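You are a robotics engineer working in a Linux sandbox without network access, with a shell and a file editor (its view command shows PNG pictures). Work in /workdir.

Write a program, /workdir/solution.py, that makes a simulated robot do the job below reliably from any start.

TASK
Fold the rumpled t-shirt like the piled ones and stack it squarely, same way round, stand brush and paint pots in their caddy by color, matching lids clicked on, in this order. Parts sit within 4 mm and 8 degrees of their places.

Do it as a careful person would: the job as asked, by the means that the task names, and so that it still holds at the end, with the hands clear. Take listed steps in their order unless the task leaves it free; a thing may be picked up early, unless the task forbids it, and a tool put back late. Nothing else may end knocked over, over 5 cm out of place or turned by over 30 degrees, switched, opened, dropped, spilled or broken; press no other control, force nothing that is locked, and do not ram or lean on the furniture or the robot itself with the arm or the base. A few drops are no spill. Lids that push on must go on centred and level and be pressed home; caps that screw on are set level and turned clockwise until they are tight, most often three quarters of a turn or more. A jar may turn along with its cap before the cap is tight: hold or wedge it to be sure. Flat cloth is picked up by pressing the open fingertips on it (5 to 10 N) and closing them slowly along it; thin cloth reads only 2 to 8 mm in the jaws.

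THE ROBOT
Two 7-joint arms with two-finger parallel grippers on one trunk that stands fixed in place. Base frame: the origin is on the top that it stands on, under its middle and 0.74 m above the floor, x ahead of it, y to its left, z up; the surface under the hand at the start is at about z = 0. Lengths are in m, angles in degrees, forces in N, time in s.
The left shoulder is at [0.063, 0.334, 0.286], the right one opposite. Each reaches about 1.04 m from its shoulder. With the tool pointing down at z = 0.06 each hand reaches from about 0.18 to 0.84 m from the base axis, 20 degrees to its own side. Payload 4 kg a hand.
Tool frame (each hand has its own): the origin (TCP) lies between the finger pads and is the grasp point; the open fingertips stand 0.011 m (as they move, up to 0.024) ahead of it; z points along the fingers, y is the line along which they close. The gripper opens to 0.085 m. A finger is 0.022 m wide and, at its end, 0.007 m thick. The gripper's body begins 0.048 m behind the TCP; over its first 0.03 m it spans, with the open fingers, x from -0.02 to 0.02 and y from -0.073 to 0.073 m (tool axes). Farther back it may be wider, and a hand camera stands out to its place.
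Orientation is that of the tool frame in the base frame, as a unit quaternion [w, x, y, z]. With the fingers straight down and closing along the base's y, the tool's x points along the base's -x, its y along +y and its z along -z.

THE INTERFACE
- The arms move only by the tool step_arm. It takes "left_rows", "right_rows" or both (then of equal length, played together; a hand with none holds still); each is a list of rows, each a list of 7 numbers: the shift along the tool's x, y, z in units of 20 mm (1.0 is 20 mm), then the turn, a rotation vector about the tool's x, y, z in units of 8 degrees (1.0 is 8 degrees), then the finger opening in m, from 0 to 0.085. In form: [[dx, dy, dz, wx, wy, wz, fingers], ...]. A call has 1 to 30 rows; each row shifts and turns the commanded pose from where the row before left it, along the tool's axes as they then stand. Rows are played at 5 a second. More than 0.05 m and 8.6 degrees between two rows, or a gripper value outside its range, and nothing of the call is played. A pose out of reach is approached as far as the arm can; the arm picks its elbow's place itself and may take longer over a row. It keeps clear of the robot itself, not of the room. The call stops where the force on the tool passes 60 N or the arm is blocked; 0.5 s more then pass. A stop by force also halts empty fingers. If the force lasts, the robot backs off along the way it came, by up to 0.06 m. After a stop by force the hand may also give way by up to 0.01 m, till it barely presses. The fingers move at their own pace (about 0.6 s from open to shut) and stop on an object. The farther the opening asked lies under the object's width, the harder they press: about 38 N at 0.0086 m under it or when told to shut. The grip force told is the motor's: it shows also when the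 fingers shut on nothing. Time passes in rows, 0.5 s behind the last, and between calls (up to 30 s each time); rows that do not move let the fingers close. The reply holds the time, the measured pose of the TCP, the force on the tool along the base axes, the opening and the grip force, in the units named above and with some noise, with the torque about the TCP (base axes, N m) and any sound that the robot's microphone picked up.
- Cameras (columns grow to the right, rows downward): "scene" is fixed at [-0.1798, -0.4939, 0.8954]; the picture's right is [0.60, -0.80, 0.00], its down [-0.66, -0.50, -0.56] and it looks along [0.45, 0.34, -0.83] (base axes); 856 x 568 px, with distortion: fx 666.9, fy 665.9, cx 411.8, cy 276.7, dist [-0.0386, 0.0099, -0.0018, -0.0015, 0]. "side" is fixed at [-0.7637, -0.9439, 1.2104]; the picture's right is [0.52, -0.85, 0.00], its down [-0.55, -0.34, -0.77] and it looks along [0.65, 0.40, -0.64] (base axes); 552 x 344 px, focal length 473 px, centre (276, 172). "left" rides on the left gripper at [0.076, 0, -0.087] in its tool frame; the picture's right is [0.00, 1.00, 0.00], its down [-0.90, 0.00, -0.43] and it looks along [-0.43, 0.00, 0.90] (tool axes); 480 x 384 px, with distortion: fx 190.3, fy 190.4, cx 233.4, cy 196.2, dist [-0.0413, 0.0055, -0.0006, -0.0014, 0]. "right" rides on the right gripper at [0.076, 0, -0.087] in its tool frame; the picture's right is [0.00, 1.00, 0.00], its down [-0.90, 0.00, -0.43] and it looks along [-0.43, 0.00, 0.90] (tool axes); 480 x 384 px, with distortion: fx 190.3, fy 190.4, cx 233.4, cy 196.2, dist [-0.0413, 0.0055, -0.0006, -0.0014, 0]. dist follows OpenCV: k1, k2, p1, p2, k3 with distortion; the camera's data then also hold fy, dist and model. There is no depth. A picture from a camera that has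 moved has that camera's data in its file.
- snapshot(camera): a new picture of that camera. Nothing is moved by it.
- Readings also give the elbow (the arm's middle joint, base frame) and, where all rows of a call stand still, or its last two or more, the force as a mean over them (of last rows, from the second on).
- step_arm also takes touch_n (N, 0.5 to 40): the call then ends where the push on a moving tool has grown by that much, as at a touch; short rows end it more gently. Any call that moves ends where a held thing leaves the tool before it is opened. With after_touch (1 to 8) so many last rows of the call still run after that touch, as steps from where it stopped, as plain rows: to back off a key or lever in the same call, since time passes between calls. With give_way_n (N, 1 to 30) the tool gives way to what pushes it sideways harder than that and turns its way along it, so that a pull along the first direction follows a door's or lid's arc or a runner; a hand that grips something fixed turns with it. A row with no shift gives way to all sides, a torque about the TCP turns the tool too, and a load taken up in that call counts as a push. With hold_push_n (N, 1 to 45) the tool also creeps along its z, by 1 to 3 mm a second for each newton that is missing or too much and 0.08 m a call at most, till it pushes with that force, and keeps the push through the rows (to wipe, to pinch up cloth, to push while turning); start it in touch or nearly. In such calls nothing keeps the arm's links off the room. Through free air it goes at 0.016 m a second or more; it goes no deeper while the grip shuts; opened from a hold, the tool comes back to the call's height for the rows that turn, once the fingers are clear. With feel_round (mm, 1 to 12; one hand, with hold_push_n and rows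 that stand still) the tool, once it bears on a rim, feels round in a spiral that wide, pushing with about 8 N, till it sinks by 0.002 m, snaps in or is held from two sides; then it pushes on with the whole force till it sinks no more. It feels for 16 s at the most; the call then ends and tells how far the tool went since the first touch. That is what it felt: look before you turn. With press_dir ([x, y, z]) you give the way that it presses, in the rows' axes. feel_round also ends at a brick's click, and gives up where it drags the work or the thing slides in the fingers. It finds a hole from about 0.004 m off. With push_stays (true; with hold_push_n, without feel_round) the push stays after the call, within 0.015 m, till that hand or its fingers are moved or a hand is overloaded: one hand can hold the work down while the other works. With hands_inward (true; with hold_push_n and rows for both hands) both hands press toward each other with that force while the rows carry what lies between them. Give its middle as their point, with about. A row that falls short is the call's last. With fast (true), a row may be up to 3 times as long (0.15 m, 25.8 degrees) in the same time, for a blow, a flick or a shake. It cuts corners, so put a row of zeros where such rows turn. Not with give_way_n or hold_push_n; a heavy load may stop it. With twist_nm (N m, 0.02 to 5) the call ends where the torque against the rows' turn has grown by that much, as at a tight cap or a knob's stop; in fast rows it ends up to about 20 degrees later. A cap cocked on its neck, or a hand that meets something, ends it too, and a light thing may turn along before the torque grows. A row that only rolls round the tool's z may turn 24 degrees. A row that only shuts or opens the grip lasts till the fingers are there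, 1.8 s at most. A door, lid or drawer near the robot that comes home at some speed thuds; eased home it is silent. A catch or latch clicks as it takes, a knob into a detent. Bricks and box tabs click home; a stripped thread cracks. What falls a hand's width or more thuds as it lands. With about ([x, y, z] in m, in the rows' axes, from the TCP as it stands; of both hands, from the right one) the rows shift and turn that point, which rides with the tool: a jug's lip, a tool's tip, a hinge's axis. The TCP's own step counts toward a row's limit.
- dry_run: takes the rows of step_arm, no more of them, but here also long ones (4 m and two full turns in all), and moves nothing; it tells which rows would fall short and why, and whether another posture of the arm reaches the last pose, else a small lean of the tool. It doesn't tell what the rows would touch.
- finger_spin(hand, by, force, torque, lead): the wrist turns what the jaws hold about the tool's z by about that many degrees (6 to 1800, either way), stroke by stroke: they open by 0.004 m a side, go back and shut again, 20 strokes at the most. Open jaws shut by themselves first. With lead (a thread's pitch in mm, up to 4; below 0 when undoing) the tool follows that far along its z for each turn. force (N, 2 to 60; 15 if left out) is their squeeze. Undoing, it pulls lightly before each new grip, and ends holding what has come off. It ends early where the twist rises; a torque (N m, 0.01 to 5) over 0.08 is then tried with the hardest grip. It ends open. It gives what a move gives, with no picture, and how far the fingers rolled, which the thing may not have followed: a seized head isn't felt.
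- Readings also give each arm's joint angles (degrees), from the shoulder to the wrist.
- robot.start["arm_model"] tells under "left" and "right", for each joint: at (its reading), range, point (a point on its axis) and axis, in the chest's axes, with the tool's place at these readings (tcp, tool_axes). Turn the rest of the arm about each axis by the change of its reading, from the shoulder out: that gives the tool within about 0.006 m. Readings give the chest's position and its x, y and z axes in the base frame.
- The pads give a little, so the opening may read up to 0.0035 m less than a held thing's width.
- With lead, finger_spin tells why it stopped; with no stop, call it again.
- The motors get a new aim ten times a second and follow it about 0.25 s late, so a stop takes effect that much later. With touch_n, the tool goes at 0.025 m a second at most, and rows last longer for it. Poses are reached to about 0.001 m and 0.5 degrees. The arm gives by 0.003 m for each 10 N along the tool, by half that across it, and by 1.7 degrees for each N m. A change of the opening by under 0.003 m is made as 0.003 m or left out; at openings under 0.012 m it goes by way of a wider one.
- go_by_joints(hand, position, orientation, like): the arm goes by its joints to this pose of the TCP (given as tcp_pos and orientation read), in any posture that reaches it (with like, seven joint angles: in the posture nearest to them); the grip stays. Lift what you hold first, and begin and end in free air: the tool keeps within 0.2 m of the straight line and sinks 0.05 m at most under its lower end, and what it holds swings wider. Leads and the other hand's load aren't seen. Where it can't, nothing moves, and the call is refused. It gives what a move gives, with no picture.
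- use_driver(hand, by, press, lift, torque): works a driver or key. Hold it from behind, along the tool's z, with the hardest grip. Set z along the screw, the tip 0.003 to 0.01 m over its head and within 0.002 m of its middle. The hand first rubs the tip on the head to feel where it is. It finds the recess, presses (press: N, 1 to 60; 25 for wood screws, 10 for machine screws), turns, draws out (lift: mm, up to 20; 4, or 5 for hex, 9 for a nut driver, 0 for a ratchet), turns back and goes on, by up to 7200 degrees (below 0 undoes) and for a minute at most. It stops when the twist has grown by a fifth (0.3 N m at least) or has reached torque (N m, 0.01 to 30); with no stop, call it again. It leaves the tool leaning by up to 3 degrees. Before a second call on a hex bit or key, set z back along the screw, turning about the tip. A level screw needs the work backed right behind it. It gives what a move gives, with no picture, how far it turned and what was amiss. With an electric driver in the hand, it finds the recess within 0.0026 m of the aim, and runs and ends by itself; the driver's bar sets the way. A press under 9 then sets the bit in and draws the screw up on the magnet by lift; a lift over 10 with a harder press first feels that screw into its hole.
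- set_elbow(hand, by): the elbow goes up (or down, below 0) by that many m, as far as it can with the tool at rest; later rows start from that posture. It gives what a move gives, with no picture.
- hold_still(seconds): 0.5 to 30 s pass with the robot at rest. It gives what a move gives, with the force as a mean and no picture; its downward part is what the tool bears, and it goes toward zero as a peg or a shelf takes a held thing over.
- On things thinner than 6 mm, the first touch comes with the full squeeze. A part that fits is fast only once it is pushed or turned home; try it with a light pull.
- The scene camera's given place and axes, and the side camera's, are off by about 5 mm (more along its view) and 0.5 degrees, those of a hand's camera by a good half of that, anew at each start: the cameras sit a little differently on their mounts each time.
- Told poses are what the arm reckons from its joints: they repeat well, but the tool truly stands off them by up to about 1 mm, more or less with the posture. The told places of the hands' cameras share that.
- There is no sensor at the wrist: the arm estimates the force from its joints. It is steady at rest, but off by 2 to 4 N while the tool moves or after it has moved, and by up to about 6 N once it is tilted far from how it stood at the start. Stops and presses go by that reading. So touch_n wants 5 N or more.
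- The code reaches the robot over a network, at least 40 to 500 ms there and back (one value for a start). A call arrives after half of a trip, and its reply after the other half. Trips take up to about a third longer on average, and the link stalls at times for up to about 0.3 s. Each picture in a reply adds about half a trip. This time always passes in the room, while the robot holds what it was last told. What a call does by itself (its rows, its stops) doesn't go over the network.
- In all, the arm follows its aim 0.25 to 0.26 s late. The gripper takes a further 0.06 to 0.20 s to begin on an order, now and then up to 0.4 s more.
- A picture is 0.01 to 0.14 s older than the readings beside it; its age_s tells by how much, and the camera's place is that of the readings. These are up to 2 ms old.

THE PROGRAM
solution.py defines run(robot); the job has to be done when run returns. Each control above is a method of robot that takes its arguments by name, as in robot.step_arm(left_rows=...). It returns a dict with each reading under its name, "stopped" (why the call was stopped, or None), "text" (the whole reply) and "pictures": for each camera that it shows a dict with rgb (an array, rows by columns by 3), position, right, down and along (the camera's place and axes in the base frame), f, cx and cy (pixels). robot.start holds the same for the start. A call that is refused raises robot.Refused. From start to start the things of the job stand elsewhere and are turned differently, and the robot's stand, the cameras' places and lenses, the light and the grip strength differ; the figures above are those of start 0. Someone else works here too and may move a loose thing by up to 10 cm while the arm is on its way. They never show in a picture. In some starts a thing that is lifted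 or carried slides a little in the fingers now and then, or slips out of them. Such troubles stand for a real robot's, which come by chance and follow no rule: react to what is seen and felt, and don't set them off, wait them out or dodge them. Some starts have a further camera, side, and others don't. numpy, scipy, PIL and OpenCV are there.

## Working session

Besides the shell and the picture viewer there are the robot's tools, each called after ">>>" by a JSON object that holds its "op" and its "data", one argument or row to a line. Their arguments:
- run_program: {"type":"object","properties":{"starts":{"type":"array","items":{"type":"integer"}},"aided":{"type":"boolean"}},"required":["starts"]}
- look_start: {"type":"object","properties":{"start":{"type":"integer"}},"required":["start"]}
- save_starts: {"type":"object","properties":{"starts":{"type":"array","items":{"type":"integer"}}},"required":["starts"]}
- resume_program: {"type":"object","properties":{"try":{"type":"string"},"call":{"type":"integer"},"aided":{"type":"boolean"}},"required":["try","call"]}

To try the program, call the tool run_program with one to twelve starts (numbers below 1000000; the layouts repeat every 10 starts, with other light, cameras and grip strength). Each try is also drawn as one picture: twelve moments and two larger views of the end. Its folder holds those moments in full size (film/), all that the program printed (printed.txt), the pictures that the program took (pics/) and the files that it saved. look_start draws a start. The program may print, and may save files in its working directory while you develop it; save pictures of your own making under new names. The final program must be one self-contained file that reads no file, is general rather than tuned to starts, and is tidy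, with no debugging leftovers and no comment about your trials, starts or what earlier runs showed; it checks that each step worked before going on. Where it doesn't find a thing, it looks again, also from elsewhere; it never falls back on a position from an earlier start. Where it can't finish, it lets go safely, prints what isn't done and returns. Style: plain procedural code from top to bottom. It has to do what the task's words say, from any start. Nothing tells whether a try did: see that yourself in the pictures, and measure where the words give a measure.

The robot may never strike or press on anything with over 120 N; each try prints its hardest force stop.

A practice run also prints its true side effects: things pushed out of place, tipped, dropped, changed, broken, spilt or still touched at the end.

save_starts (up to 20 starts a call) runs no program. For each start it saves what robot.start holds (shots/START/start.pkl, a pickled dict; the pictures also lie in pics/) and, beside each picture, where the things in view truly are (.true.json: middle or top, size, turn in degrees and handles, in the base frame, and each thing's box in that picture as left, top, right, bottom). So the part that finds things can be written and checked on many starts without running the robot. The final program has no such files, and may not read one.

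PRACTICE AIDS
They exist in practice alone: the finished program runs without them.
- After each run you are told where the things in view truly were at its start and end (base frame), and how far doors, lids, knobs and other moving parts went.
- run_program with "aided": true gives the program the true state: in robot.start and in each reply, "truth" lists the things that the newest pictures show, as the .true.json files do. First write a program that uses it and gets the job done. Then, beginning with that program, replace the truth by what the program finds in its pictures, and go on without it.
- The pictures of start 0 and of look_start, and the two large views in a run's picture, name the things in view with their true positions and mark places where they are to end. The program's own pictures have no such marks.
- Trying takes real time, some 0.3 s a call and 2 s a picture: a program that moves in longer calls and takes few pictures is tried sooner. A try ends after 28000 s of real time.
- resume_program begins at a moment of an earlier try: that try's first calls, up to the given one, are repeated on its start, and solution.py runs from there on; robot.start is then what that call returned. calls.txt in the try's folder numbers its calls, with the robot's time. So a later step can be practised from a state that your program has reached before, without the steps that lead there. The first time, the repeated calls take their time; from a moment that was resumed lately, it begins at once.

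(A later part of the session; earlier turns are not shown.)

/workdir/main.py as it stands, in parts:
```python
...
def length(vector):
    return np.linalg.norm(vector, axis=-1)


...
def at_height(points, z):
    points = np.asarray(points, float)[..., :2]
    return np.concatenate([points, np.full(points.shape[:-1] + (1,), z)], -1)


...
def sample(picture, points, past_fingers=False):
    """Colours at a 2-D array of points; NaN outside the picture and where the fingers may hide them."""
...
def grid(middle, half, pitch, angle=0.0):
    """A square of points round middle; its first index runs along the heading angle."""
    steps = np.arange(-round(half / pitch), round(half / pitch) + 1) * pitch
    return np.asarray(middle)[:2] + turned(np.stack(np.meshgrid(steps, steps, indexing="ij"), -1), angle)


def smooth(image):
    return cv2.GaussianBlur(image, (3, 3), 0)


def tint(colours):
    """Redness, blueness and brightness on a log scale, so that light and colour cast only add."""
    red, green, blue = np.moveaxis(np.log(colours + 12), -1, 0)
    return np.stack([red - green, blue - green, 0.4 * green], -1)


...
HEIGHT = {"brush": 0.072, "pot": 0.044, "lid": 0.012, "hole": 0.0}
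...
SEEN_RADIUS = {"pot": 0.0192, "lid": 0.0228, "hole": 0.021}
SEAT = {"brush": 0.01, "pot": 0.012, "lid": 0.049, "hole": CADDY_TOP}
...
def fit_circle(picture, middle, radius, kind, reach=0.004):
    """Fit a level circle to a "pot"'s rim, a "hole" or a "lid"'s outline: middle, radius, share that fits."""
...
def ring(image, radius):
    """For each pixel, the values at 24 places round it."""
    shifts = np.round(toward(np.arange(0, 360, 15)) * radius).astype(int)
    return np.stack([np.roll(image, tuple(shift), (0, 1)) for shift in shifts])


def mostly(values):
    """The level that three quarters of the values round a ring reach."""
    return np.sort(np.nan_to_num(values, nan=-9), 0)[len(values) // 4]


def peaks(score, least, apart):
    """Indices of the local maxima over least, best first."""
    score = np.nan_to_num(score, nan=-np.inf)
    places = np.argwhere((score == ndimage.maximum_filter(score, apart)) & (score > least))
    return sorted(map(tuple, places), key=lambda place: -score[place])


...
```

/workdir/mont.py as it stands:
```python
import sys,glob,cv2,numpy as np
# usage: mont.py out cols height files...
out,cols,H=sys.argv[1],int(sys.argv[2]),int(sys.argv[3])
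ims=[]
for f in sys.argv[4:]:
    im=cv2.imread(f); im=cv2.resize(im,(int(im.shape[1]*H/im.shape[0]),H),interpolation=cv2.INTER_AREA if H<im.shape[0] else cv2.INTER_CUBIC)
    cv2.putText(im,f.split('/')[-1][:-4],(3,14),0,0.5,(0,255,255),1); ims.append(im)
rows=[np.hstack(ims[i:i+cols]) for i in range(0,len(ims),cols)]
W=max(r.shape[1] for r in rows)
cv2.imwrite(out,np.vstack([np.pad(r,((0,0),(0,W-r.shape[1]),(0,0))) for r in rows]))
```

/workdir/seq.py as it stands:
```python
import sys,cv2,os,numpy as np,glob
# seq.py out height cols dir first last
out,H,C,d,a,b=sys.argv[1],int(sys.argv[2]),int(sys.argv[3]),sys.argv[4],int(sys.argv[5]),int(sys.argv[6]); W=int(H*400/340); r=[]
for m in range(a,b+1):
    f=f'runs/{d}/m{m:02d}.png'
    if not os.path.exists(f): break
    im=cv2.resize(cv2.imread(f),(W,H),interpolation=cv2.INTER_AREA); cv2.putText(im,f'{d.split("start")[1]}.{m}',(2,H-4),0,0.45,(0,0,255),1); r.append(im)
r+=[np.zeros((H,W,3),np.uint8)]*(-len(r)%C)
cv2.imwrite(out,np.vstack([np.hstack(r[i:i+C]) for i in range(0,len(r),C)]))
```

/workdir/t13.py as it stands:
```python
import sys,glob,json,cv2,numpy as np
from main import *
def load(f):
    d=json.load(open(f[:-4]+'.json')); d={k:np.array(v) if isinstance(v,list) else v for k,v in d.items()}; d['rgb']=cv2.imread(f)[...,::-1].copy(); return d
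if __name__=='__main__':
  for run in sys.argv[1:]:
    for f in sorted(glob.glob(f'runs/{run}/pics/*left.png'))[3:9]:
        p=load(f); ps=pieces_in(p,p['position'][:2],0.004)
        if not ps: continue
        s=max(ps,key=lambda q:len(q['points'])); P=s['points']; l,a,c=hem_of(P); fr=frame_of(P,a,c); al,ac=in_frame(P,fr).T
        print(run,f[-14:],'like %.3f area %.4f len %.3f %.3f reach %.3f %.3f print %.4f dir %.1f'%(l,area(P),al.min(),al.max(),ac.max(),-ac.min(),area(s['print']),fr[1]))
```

```bash
cd /workdir; ls runs/045_start110/pics/*.png | tail -12; python mont.py v/a.png 2 600 runs/045_start110/pics/{201,217,219,221}_right.png
```

```text
runs/045_start110/pics/187_right.png
runs/045_start110/pics/189_right.png
runs/045_start110/pics/201_right.png
runs/045_start110/pics/203_right.png
runs/045_start110/pics/205_right.png
runs/045_start110/pics/217_right.png
runs/045_start110/pics/219_right.png
runs/045_start110/pics/221_right.png
runs/045_start110/pics/224_right.png
runs/045_start110/pics/226_right.png
runs/045_start110/pics/228_right.png
runs/045_start110/pics/230_right.png
```

View /workdir/v/a.png

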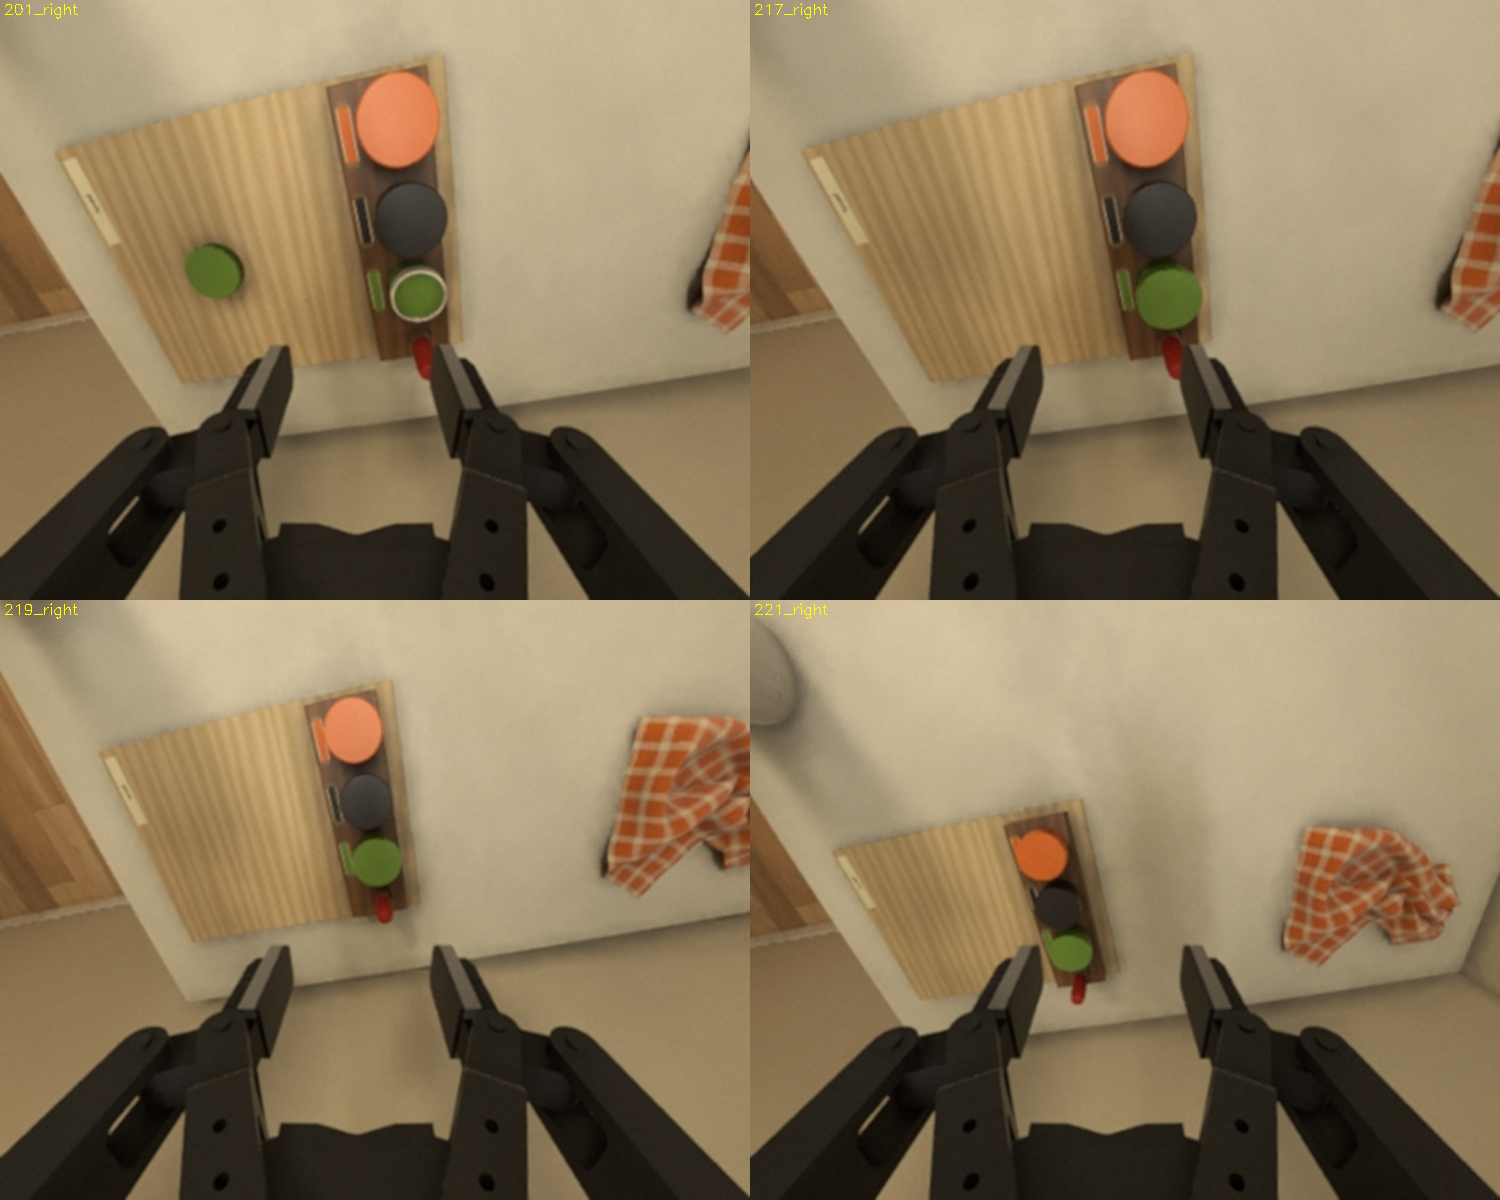

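```bash
cd /workdir; grep -n "CALIB" runs/045_start110/log.txt; cat > t18.py <<'EOF'
import sys,numpy as np
from t13 import load
import main as M
from main import *
for n in (201,217,219):
    p=load(f'runs/045_start110/pics/{n}_right.png')
    around=np.array([0.41,-0.36])
    for kind in ('lid',):
        pitch, wanted, top = 0.00125, SEEN_RADIUS[kind], SEAT[kind] + HEIGHT[kind]
        points = at_height(grid(around, 0.18, pitch), top)
        colours = sample(p, points)
        tints = tint(smooth(colours))
        inner, outer = (ring(tints, (wanted + step) / pitch) for step in (-0.004, 0.004))
        score = mostly(length(outer - inner)) - np.median(length(inner - tints), 0)
        for place in peaks(score,0.0,25)[:6]:
            m,r,s=fit_circle(p,points[place],wanted,kind)
            print(n,points[place].round(4),round(score[place],3),m.round(4),round(r/wanted,3),round(s,2))
EOF
python t18.py
```

```text
110:CALIBRATE_CAMERA -> None
201 [ 0.3787 -0.31    0.061 ] 0.263 [ 0.3776 -0.3117  0.061 ] 1.103 0.9
201 [ 0.42   -0.3512  0.061 ] 0.185 [ 0.419  -0.3517  0.061 ] 1.012 0.73
201 [ 0.325  -0.4562  0.061 ] 0.179 [ 0.3241 -0.4587  0.061 ] 0.802 0.83
201 [ 0.2725 -0.405   0.061 ] 0.023 [ 0.2727 -0.4089  0.061 ] 0.988 0.35
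201 [ 0.2588 -0.4238  0.061 ] 0.018 [ 0.2577 -0.4266  0.061 ] 1.065 0.42
201 [ 0.3288 -0.3538  0.061 ] 0.014 [ 0.3323 -0.354   0.061 ] 1.182 0.23
217 [ 0.4588 -0.3912  0.061 ] 0.39 [ 0.4582 -0.3923  0.061 ] 1.079 0.53
217 [ 0.3787 -0.31    0.061 ] 0.249 [ 0.3781 -0.3117  0.061 ] 1.102 0.83
217 [ 0.4188 -0.3512  0.061 ] 0.184 [ 0.4196 -0.3517  0.061 ] 1.013 0.67
217 [ 0.2588 -0.4225  0.061 ] 0.018 [ 0.2582 -0.426   0.061 ] 1.071 0.37
217 [ 0.2762 -0.4075  0.061 ] 0.017 [ 0.2725 -0.4082  0.061 ] 0.976 0.4
217 [ 0.3238 -0.3575  0.061 ] 0.013 [ 0.321  -0.3589  0.061 ] 0.968 0.3
219 [ 0.4575 -0.3912  0.061 ] 0.409 [ 0.458  -0.3916  0.061 ] 1.096 0.7
219 [ 0.3775 -0.3087  0.061 ] 0.219 [ 0.3779 -0.3115  0.061 ] 1.125 0.87
219 [ 0.4175 -0.3488  0.061 ] 0.136 [ 0.4182 -0.3512  0.061 ] 1.014 0.83
219 [ 0.3288 -0.345   0.061 ] 0.014 [ 0.3348 -0.3494  0.061 ] 1.173 0.38
219 [ 0.3775 -0.5075  0.061 ] 0.013 [ 0.3806 -0.5086  0.061 ] 1.041 0.42
219 [ 0.2625 -0.4175  0.061 ] 0.012 [ 0.2594 -0.4175  0.061 ] 0.944 0.35
```

```bash
cd /workdir; cat > t19.py <<'EOF'
import sys,glob,re,numpy as np
from t13 import load
from main import *
for d in sorted(glob.glob('runs/0[2-4]*_start*')):
    try: log=open(d+'/log.txt').read().splitlines()
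    except Exception: continue
    pics=sorted(glob.glob(d+'/pics/*right.png')); pics=[p for p in pics if not p.split('/')[-1].startswith('000')]
    snaps=[i for i,l in enumerate(log) if 'snap right' in l]
    if len(snaps)!=len(pics) or not pics: continue
    tg=[np.array(re.findall(r'-?\d+\.\d*',l.split('->')[1]),float) for l in log if l.startswith('TARGET_FOR lid') and 'None' not in l]
    for k,i in enumerate(snaps):
        if i+1<len(log) and log[i+1].startswith('IS_SEATED lid 2') and len(tg)>=3:
            p=load(pics[k]); out=[]
            around=tg[-2][:2]
            pitch, wanted, top = 0.00125, SEEN_RADIUS['lid'], SEAT['lid'] + HEIGHT['lid']
            points = at_height(grid(around, 0.1, pitch), top)
            tints = tint(smooth(sample(p, points)))
            inner, outer = (ring(tints, (wanted + step) / pitch) for step in (-0.004, 0.004))
            score = mostly(length(outer - inner)) - np.median(length(inner - tints), 0)
            for place in sorted(peaks(score,0.0,25)[:3]):
                m,r,s=fit_circle(p,points[place],wanted,'lid')
                out.append('sc %.2f r %.2f sh %.2f'%(score[place],r/wanted,s))
            print(d[5:],' | '.join(out))
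EOF
python t19.py
```

```text
039_start91 sc 0.24 r 1.09 sh 0.85 | sc 0.17 r 1.00 sh 0.75 | sc 0.39 r 1.05 sh 0.68
039_start92 sc 0.26 r 1.07 sh 0.82 | sc 0.14 r 0.98 sh 0.72 | sc 0.47 r 1.05 sh 0.55
039_start93 sc 0.25 r 1.09 sh 0.90 | sc 0.16 r 1.00 sh 0.65 | sc 0.39 r 1.05 sh 0.80
039_start94 sc 0.25 r 1.09 sh 0.82 | sc 0.17 r 1.00 sh 0.68 | sc 0.40 r 1.05 sh 0.77
039_start95 sc 0.28 r 1.09 sh 0.97 | sc 0.20 r 1.01 sh 0.82 | sc 0.43 r 1.05 sh 0.67
039_start96 sc 0.25 r 1.07 sh 0.85 | sc 0.15 r 0.98 sh 0.75 | sc 0.40 r 1.03 sh 0.72
039_start97 sc 0.26 r 1.08 sh 0.85 | sc 0.12 r 1.00 sh 0.67 | sc 0.40 r 1.05 sh 0.70
039_start99 sc 0.26 r 1.09 sh 0.88 | sc 0.15 r 1.01 sh 0.70 | sc 0.41 r 1.06 sh 0.72
045_start100 sc 0.25 r 1.10 sh 0.85 | sc 0.17 r 1.02 sh 0.65 | sc 0.40 r 1.06 sh 0.72
045_start101 sc 0.22 r 1.07 sh 0.87 | sc 0.17 r 0.99 sh 0.67 | sc 0.45 r 1.03 sh 0.77
045_start102 sc 0.21 r 1.06 sh 0.88 | sc 0.15 r 0.98 sh 0.60 | sc 0.46 r 1.02 sh 0.75
045_start103 sc 0.24 r 1.09 sh 0.83 | sc 0.17 r 1.00 sh 0.73 | sc 0.39 r 1.07 sh 0.55
045_start104 sc 0.22 r 1.10 sh 0.87 | sc 0.18 r 1.01 sh 0.72 | sc 0.42 r 1.05 sh 0.75
045_start105 sc 0.26 r 1.09 sh 0.92 | sc 0.18 r 1.01 sh 0.68 | sc 0.38 r 1.07 sh 0.67
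045_start108 sc 0.24 r 1.10 sh 0.93 | sc 0.21 r 1.02 sh 0.72 | sc 0.44 r 1.06 sh 0.77
045_start111 sc 0.23 r 1.08 sh 0.93 | sc 0.18 r 1.00 sh 0.63 | sc 0.43 r 1.03 sh 0.65
045_start118 sc 0.23 r 1.08 sh 0.85 | sc 0.17 r 0.99 sh 0.77 | sc 0.44 r 1.04 sh 0.65
```

```bash
cd /workdir; ls runs/045_start101/m*.png | wc -l; python seq.py v/a.png 200 7 045_start101 0 48; grep -n "HANG\|IS_OBLONG" runs/045_start101/log.txt | cut -c1-170
```

```text
37
18:HANG_AND_LAY ([ 0.1982 -0.1359], [ 0.0137 -0.1436]) False -> True
30:HANG_AND_LAY ([ 0.5534 -0.015 ], [0.3664 0.1326]) True -> True
52:IS_OBLONG <pic> ([ 0.4193 -0.0581], -133.8983) (0.3850, 0.1760) (0.0300, 0.0220) -> False
54:IS_OBLONG <pic> ([ 0.4193 -0.0581], -133.8983) (0.3850, 0.1760) (0.0300, 0.0220) -> False
56:IS_OBLONG <pic> ([ 0.4193 -0.0581], -133.8983) (0.3850, 0.1760) (0.0300, 0.0220) -> False
58:IS_OBLONG <pic> ([ 0.4193 -0.0581], -133.8983) [0.197 0.176] 0.0220 -> False
70:HANG_AND_LAY ([0.5822 0.0329], [ 0.2608 -0.1333]) False -> True
82:HANG_AND_LAY ([ 0.2204 -0.025 ], [ 0.5011 -0.2608]) True -> True
94:HANG_AND_LAY ([ 0.6361 -0.0504], [0.3884 0.2108]) False -> True
106:HANG_AND_LAY ([0.1898 0.0251], [ 0.4404 -0.246 ]) True -> True
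118:HANG_AND_LAY ([ 0.6561 -0.0434], [0.3949 0.2076]) False -> True
130:HANG_AND_LAY ([ 0.2157 -0.0032], [ 0.486 -0.278]) True -> True
142:HANG_AND_LAY ([ 0.6659 -0.0631], [0.3926 0.2052]) False -> True
155:HANG_AND_LAY ([0.192  0.0149], [ 0.4685 -0.2588]) True -> True
167:HANG_AND_LAY ([ 0.6715 -0.08  ], [0.4007 0.1868]) False -> True
179:HANG_AND_LAY ([ 0.4969 -0.2537], [ 0.2065 -0.0003]) False -> True
192:HANG_AND_LAY ([0.1963 0.0063], [ 0.5047 -0.232 ]) True -> True
204:HANG_AND_LAY ([ 0.5772 -0.1255], [0.3884 0.2083]) False -> True
216:HANG_AND_LAY ([0.2049 0.0151], [ 0.5676 -0.1535]) True -> True
228:HANG_AND_LAY ([ 0.5329 -0.1457], [0.383  0.2011]) False -> True
240:HANG_AND_LAY ([0.1932 0.0254], [ 0.5649 -0.1377]) True -> True
252:HANG_AND_LAY ([ 0.5261 -0.1484], [0.3876 0.2016]) False -> True
269:HANG_AND_LAY ([0.3793 0.0544], [ 0.5724 -0.1429]) True -> False
285:HANG_AND_LAY ([ 0.5282 -0.1758], [0.2671 0.04  ]) False -> True
300:HANG_AND_LAY ([ 0.4345 -0.2433], [0.231  0.0837]) False -> True
313:HANG_AND_LAY ([0.4464 0.1163], [ 0.4794 -0.2684]) True -> True
324:HANG_AND_LAY ([ 0.2459 -0.0307], [ 0.409 -0.205]) True -> True
335:HANG_AND_LAY [[ 0.6157 -0.0372] [ 0.413  -0.2515]] True -> True
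346:HANG_AND_LAY ([0.4096 0.1578], [0.2314 0.0177]) True -> True
368:IS_OBLONG <pic> ([ 0.4259 -0.0472], -138.9452) (0.3850, 0.1760) (0.0300, 0.0220) -> True
378:IS_OBLONG <pic> ([ 0.4259 -0.0472], -138.9452) (0.3850, 0.1760) (0.0300, 0.0220) -> False
380:IS_OBLONG <pic> ([ 0.4259 -0.0472], -138.9452) (0.3850, 0.1760) (0.0300, 0.0220) -> False
382:IS_OBLONG <pic> ([ 0.4259 -0.0472], -138.9452) [0.197 0.176] 0.0220 -> TrueTraceback (most recent call last):
  File "/workdir/seq.py", line 9, in <module>
    cv2.imwrite(out,np.vstack([np.hstack(r[i:i+C]) for i in range(0,len(r),C)]))
                    ~~~~~~~~~^^^^^^^^^^^^^^^^^^^^^^^^^^^^^^^^^^^^^^^^^^^^^^^^^^
    return _nx.concatenate(arrs, 0, dtype=dtype, casting=casting)
           ~~~~~~~~~~~~~~~^^^^^^^^^^^^^^^^^^^^^^^^^^^^^^^^^^^^^^^
ValueError: need at least one array to concatenate
```

View /workdir/v/a.png

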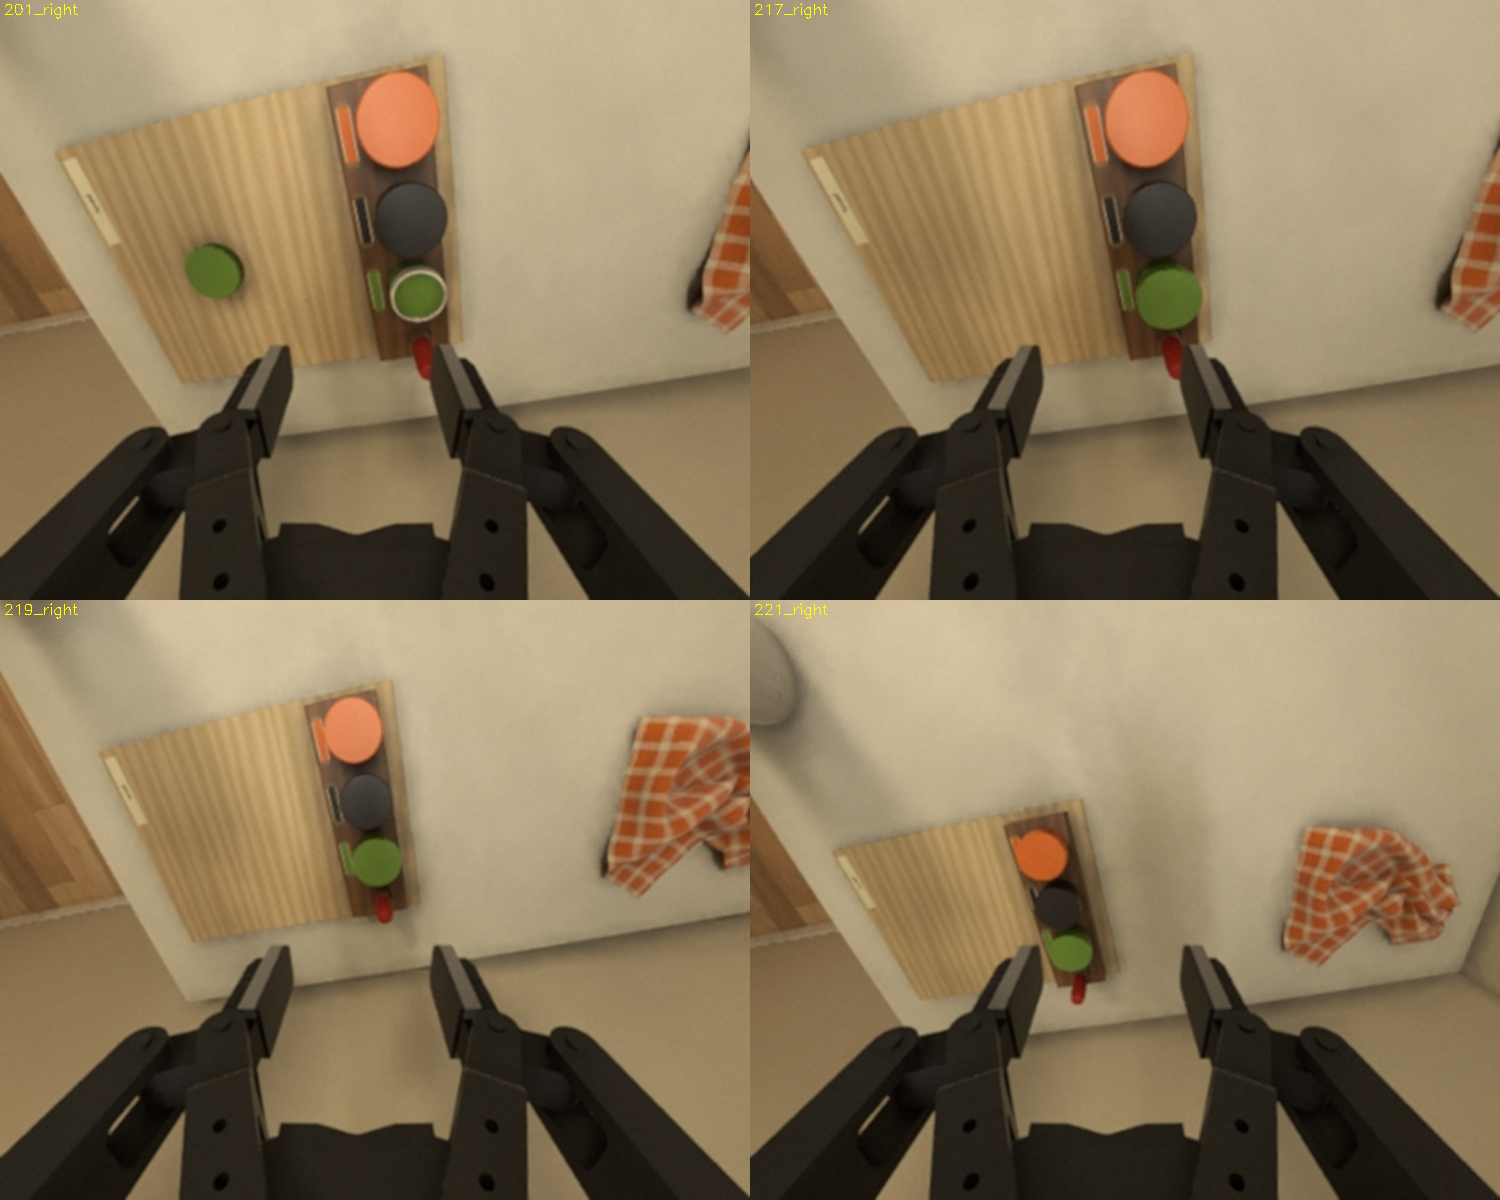

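```bash
cd /workdir; python seq.py v/a.png 230 7 045_start101 1 42
```

```text
(no output)
```

View /workdir/v/a.png

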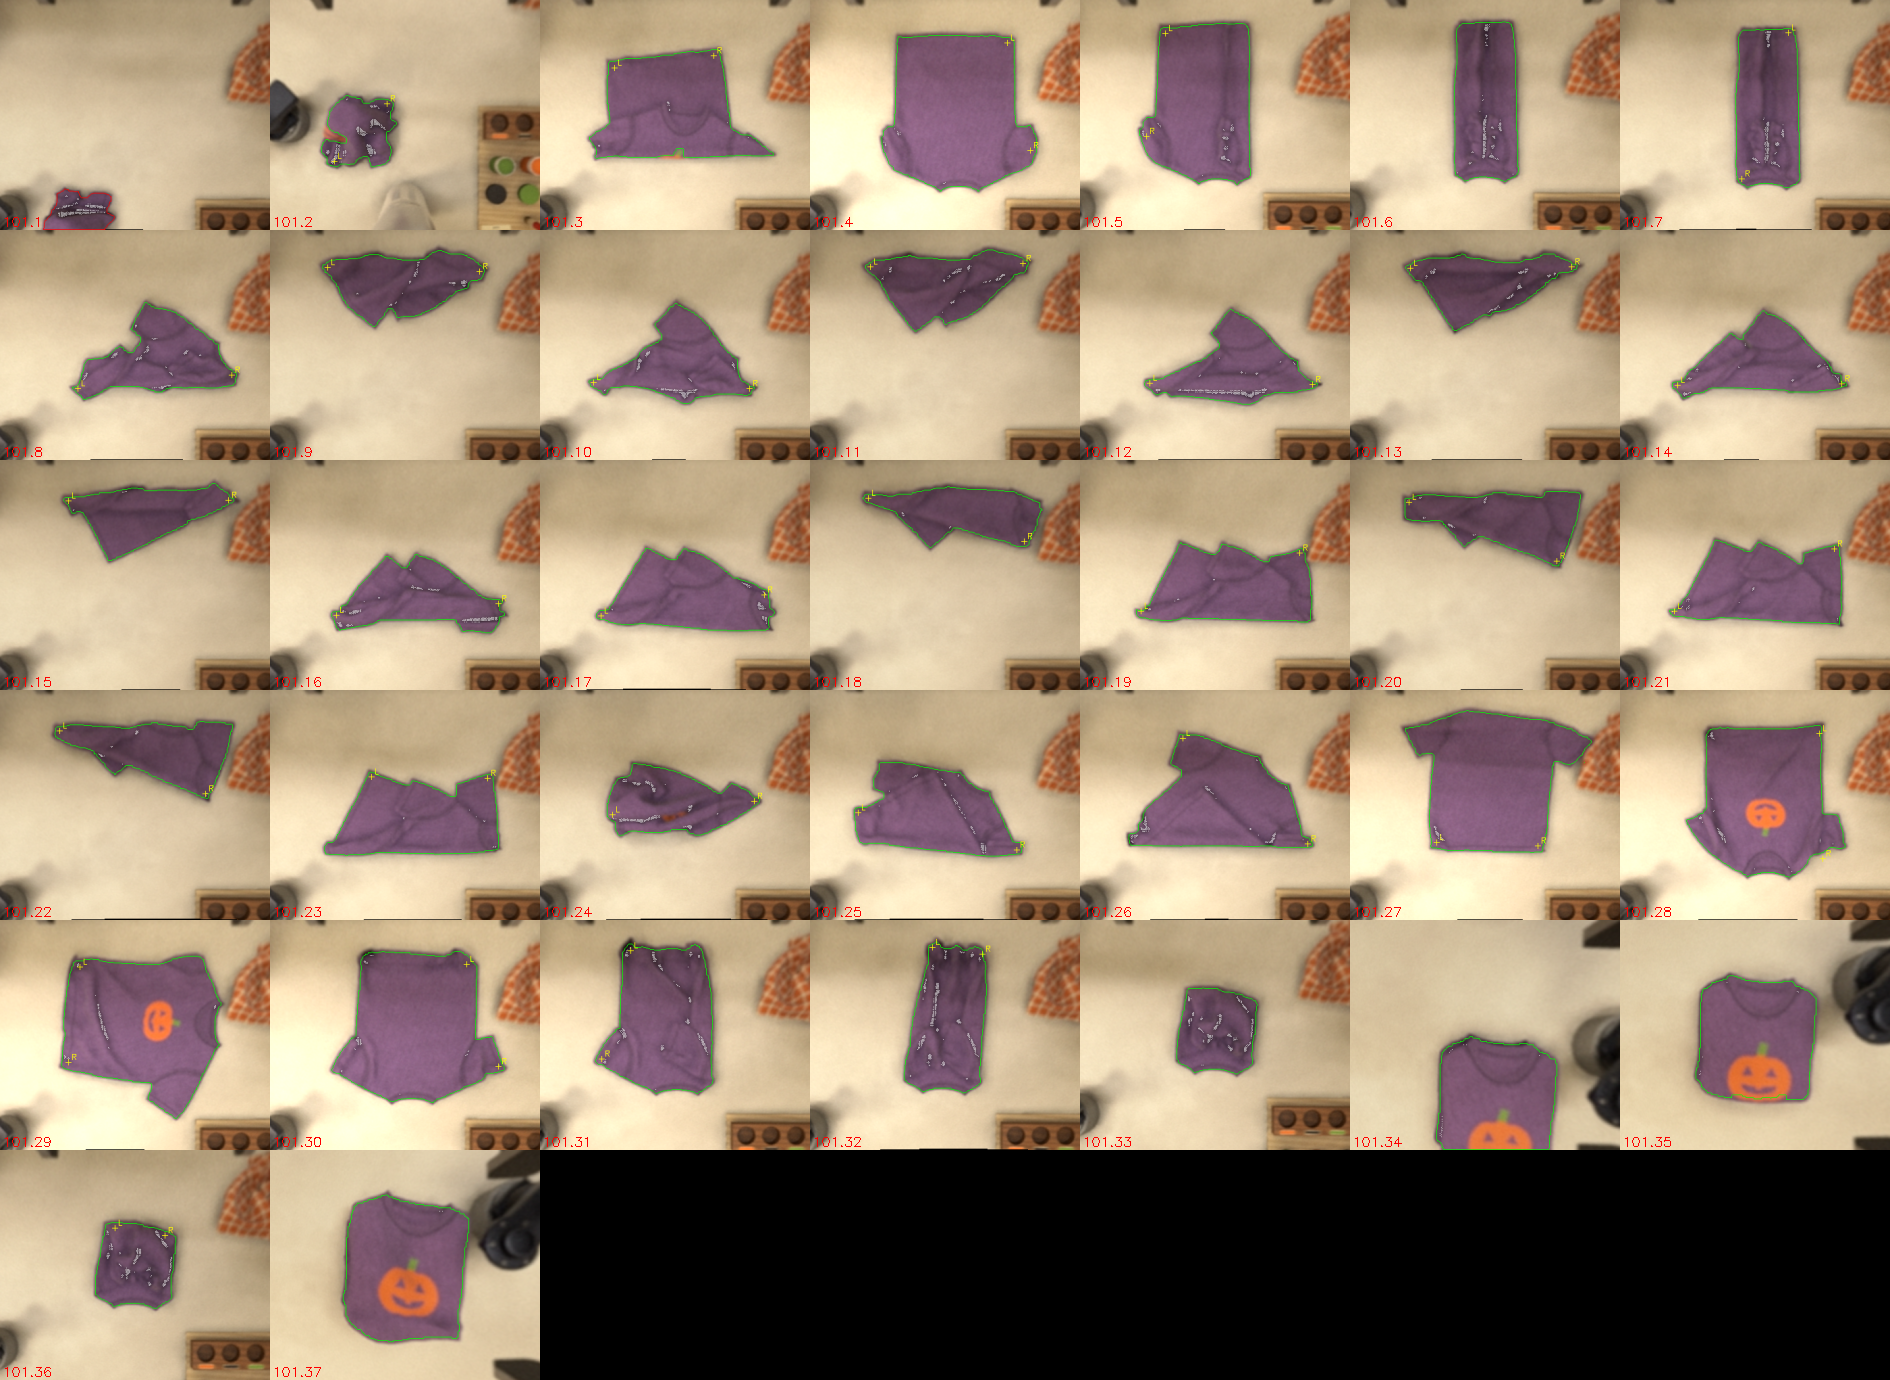

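```bash
cd /workdir; for d in runs/039_* runs/045_*; do echo -n "${d:5} "; grep "^SIZE_OF" $d/log.txt | sed 's/.*-> //' | uniq | tr '\n' ' '; echo; done; cat stages.py; python stages.py v/a.png 045_start100 045_start101 045_start102 045_start103 045_start104 045_start105 045_start108 045_start110 045_start111 045_start118
```

```text
039_start90 [0.3837 0.1681] [0.1901 0.1729] [0.19   0.1739] 
039_start91 [0.379  0.1808] [0.1924 0.1831] [0.1922 0.1818] [0.3787 0.1741] [0.1866 0.1773] [0.1855 0.1769] 
039_start92 [0.3829 0.1574] [0.1884 0.1626] [0.1881 0.1624] 
039_start93 [0.3748 0.1821] [0.1874 0.1856] 
039_start94 [0.3854 0.1768] [0.1945 0.1768] [0.1945 0.175 ] 
039_start95 [0.3748 0.1591] [0.1874 0.1591] [0.1856 0.1591] 
039_start96 [0.3851 0.1714] [0.1941 0.171 ] [0.1956 0.1712] 
039_start97 [0.3907 0.1626] [0.1909 0.1662] 
039_start98 [0.3798 0.1753] [0.194  0.1804] [0.1939 0.1787] 
039_start99 [0.3801 0.1732] [0.1874 0.1803] 
045_start100 [0.3772 0.1626] [0.1885 0.1716] [0.1868 0.173 ] 
045_start101 [0.3784 0.1518] [0.3551 0.1816] [0.2014 0.1837] [0.1995 0.1835] 
045_start102 [0.3907 0.1687] [0.19   0.1751] [0.1901 0.1753] 
045_start103 [0.3818 0.1662] [0.1892 0.1662] [0.1874 0.1662] 
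045_start104 [0.3872 0.182 ] [0.1931 0.1841] [0.1915 0.1838] 
045_start105 [0.3889 0.175 ] [0.1945 0.1821] 
045_start108 [0.3924 0.1715] [0.1927 0.1768] [0.1927 0.175 ] 
045_start110 [0.3801 0.1644] [0.1874 0.1662] 
045_start111 [0.3907 0.1715] [0.1892 0.1838] 
045_start118 [0.382  0.1607] [0.1882 0.1613] [0.1863 0.1629] 
# usage: stages.py out run... : flat, strip, package in the strip's frame, stack in pile frame
import sys,re,glob,cv2,numpy as np
from t13 import *
def tile(p,fr,z,hl,hw,res=0.001):
    a=np.arange(hl,-hl,-res); b=np.arange(hw,-hw,-res)
    P=from_frame(np.stack(np.meshgrid(a,b,indexing='ij'),-1),fr)
    im=np.nan_to_num(sample(p,at_height(P,z),True)); im=(im*min(2.2,200/np.percentile(im,80))).clip(0,255).astype(np.uint8).copy()
    cv2.line(im,(len(b)//2,0),(len(b)//2,len(a)),(0,255,255),1)
    for s in (-1,1): cv2.line(im,(len(b)//2+s*int(0.088/res),0),(len(b)//2+s*int(0.088/res),len(a)),(0,255,0),1)
    return im
cols=[]
for run in sys.argv[2:]:
    log=open(f'runs/{run}/log.txt').read(); i=log.rindex('PINCH_CREASE'); j=log[:i].rindex('\nFRAME_OF ')
    num=lambda s:[float(x) for x in re.findall(r'-?\d+\.\d*',s)]
    v=num(log[j:].split('\n')[1].split('->')[-1]); f0=(np.array(v[:2]),v[2]); f0=(from_frame([0.2,0],f0),f0[1])
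    snaps=[int(x) for x in re.findall(r'#(\d+) snap left',log)]; pos={n:log.index(f'#{n} snap left') for n in snaps}
    k=max(n for n in snaps if pos[n]<j); after=[n for n in snaps if j<pos[n]<i]
    fs=sorted(glob.glob(f'runs/{run}/pics/*_left.png'))[1:]; L=lambda n:load(fs[snaps.index(n)])
    after=[n for n in after if L(n)['position'][0]>0.1]
    m=re.findall(r'FRAME_OF_PILE <pic> -> \(\[ *(\S+) +(\S+?) *\], (\S+)\)',log)[-1]; fr=(np.array([float(m[0]),float(m[1])]),float(m[2]))
    last=[n for n in snaps if pos[n]>i]
    r=0.0012; ims=[tile(L(k),f0,0.004,0.225,0.21,r),tile(L(after[-3]),f0,0.008,0.225,0.13,r)]
    b=[tile(L(after[-1]),(from_frame([0.1,0],f0),f0[1]),0.015,0.1125,0.13,r), tile(L(last[0]),fr,0.055,0.1125,0.13,r) if last else None]
    if b[1] is None: b[1]=b[0]*0
    b=np.vstack(b)[:ims[0].shape[0]]
    im=np.hstack(ims+[b]); cv2.putText(im,run.split('start')[1],(3,20),0,0.6,(255,0,0),2); cols.append(im)
cols+=[cols[0]*0]*(len(cols)%2)
cv2.imwrite(sys.argv[1],np.vstack([np.hstack(cols[i:i+2]) for i in range(0,len(cols),2)])[...,::-1])
```

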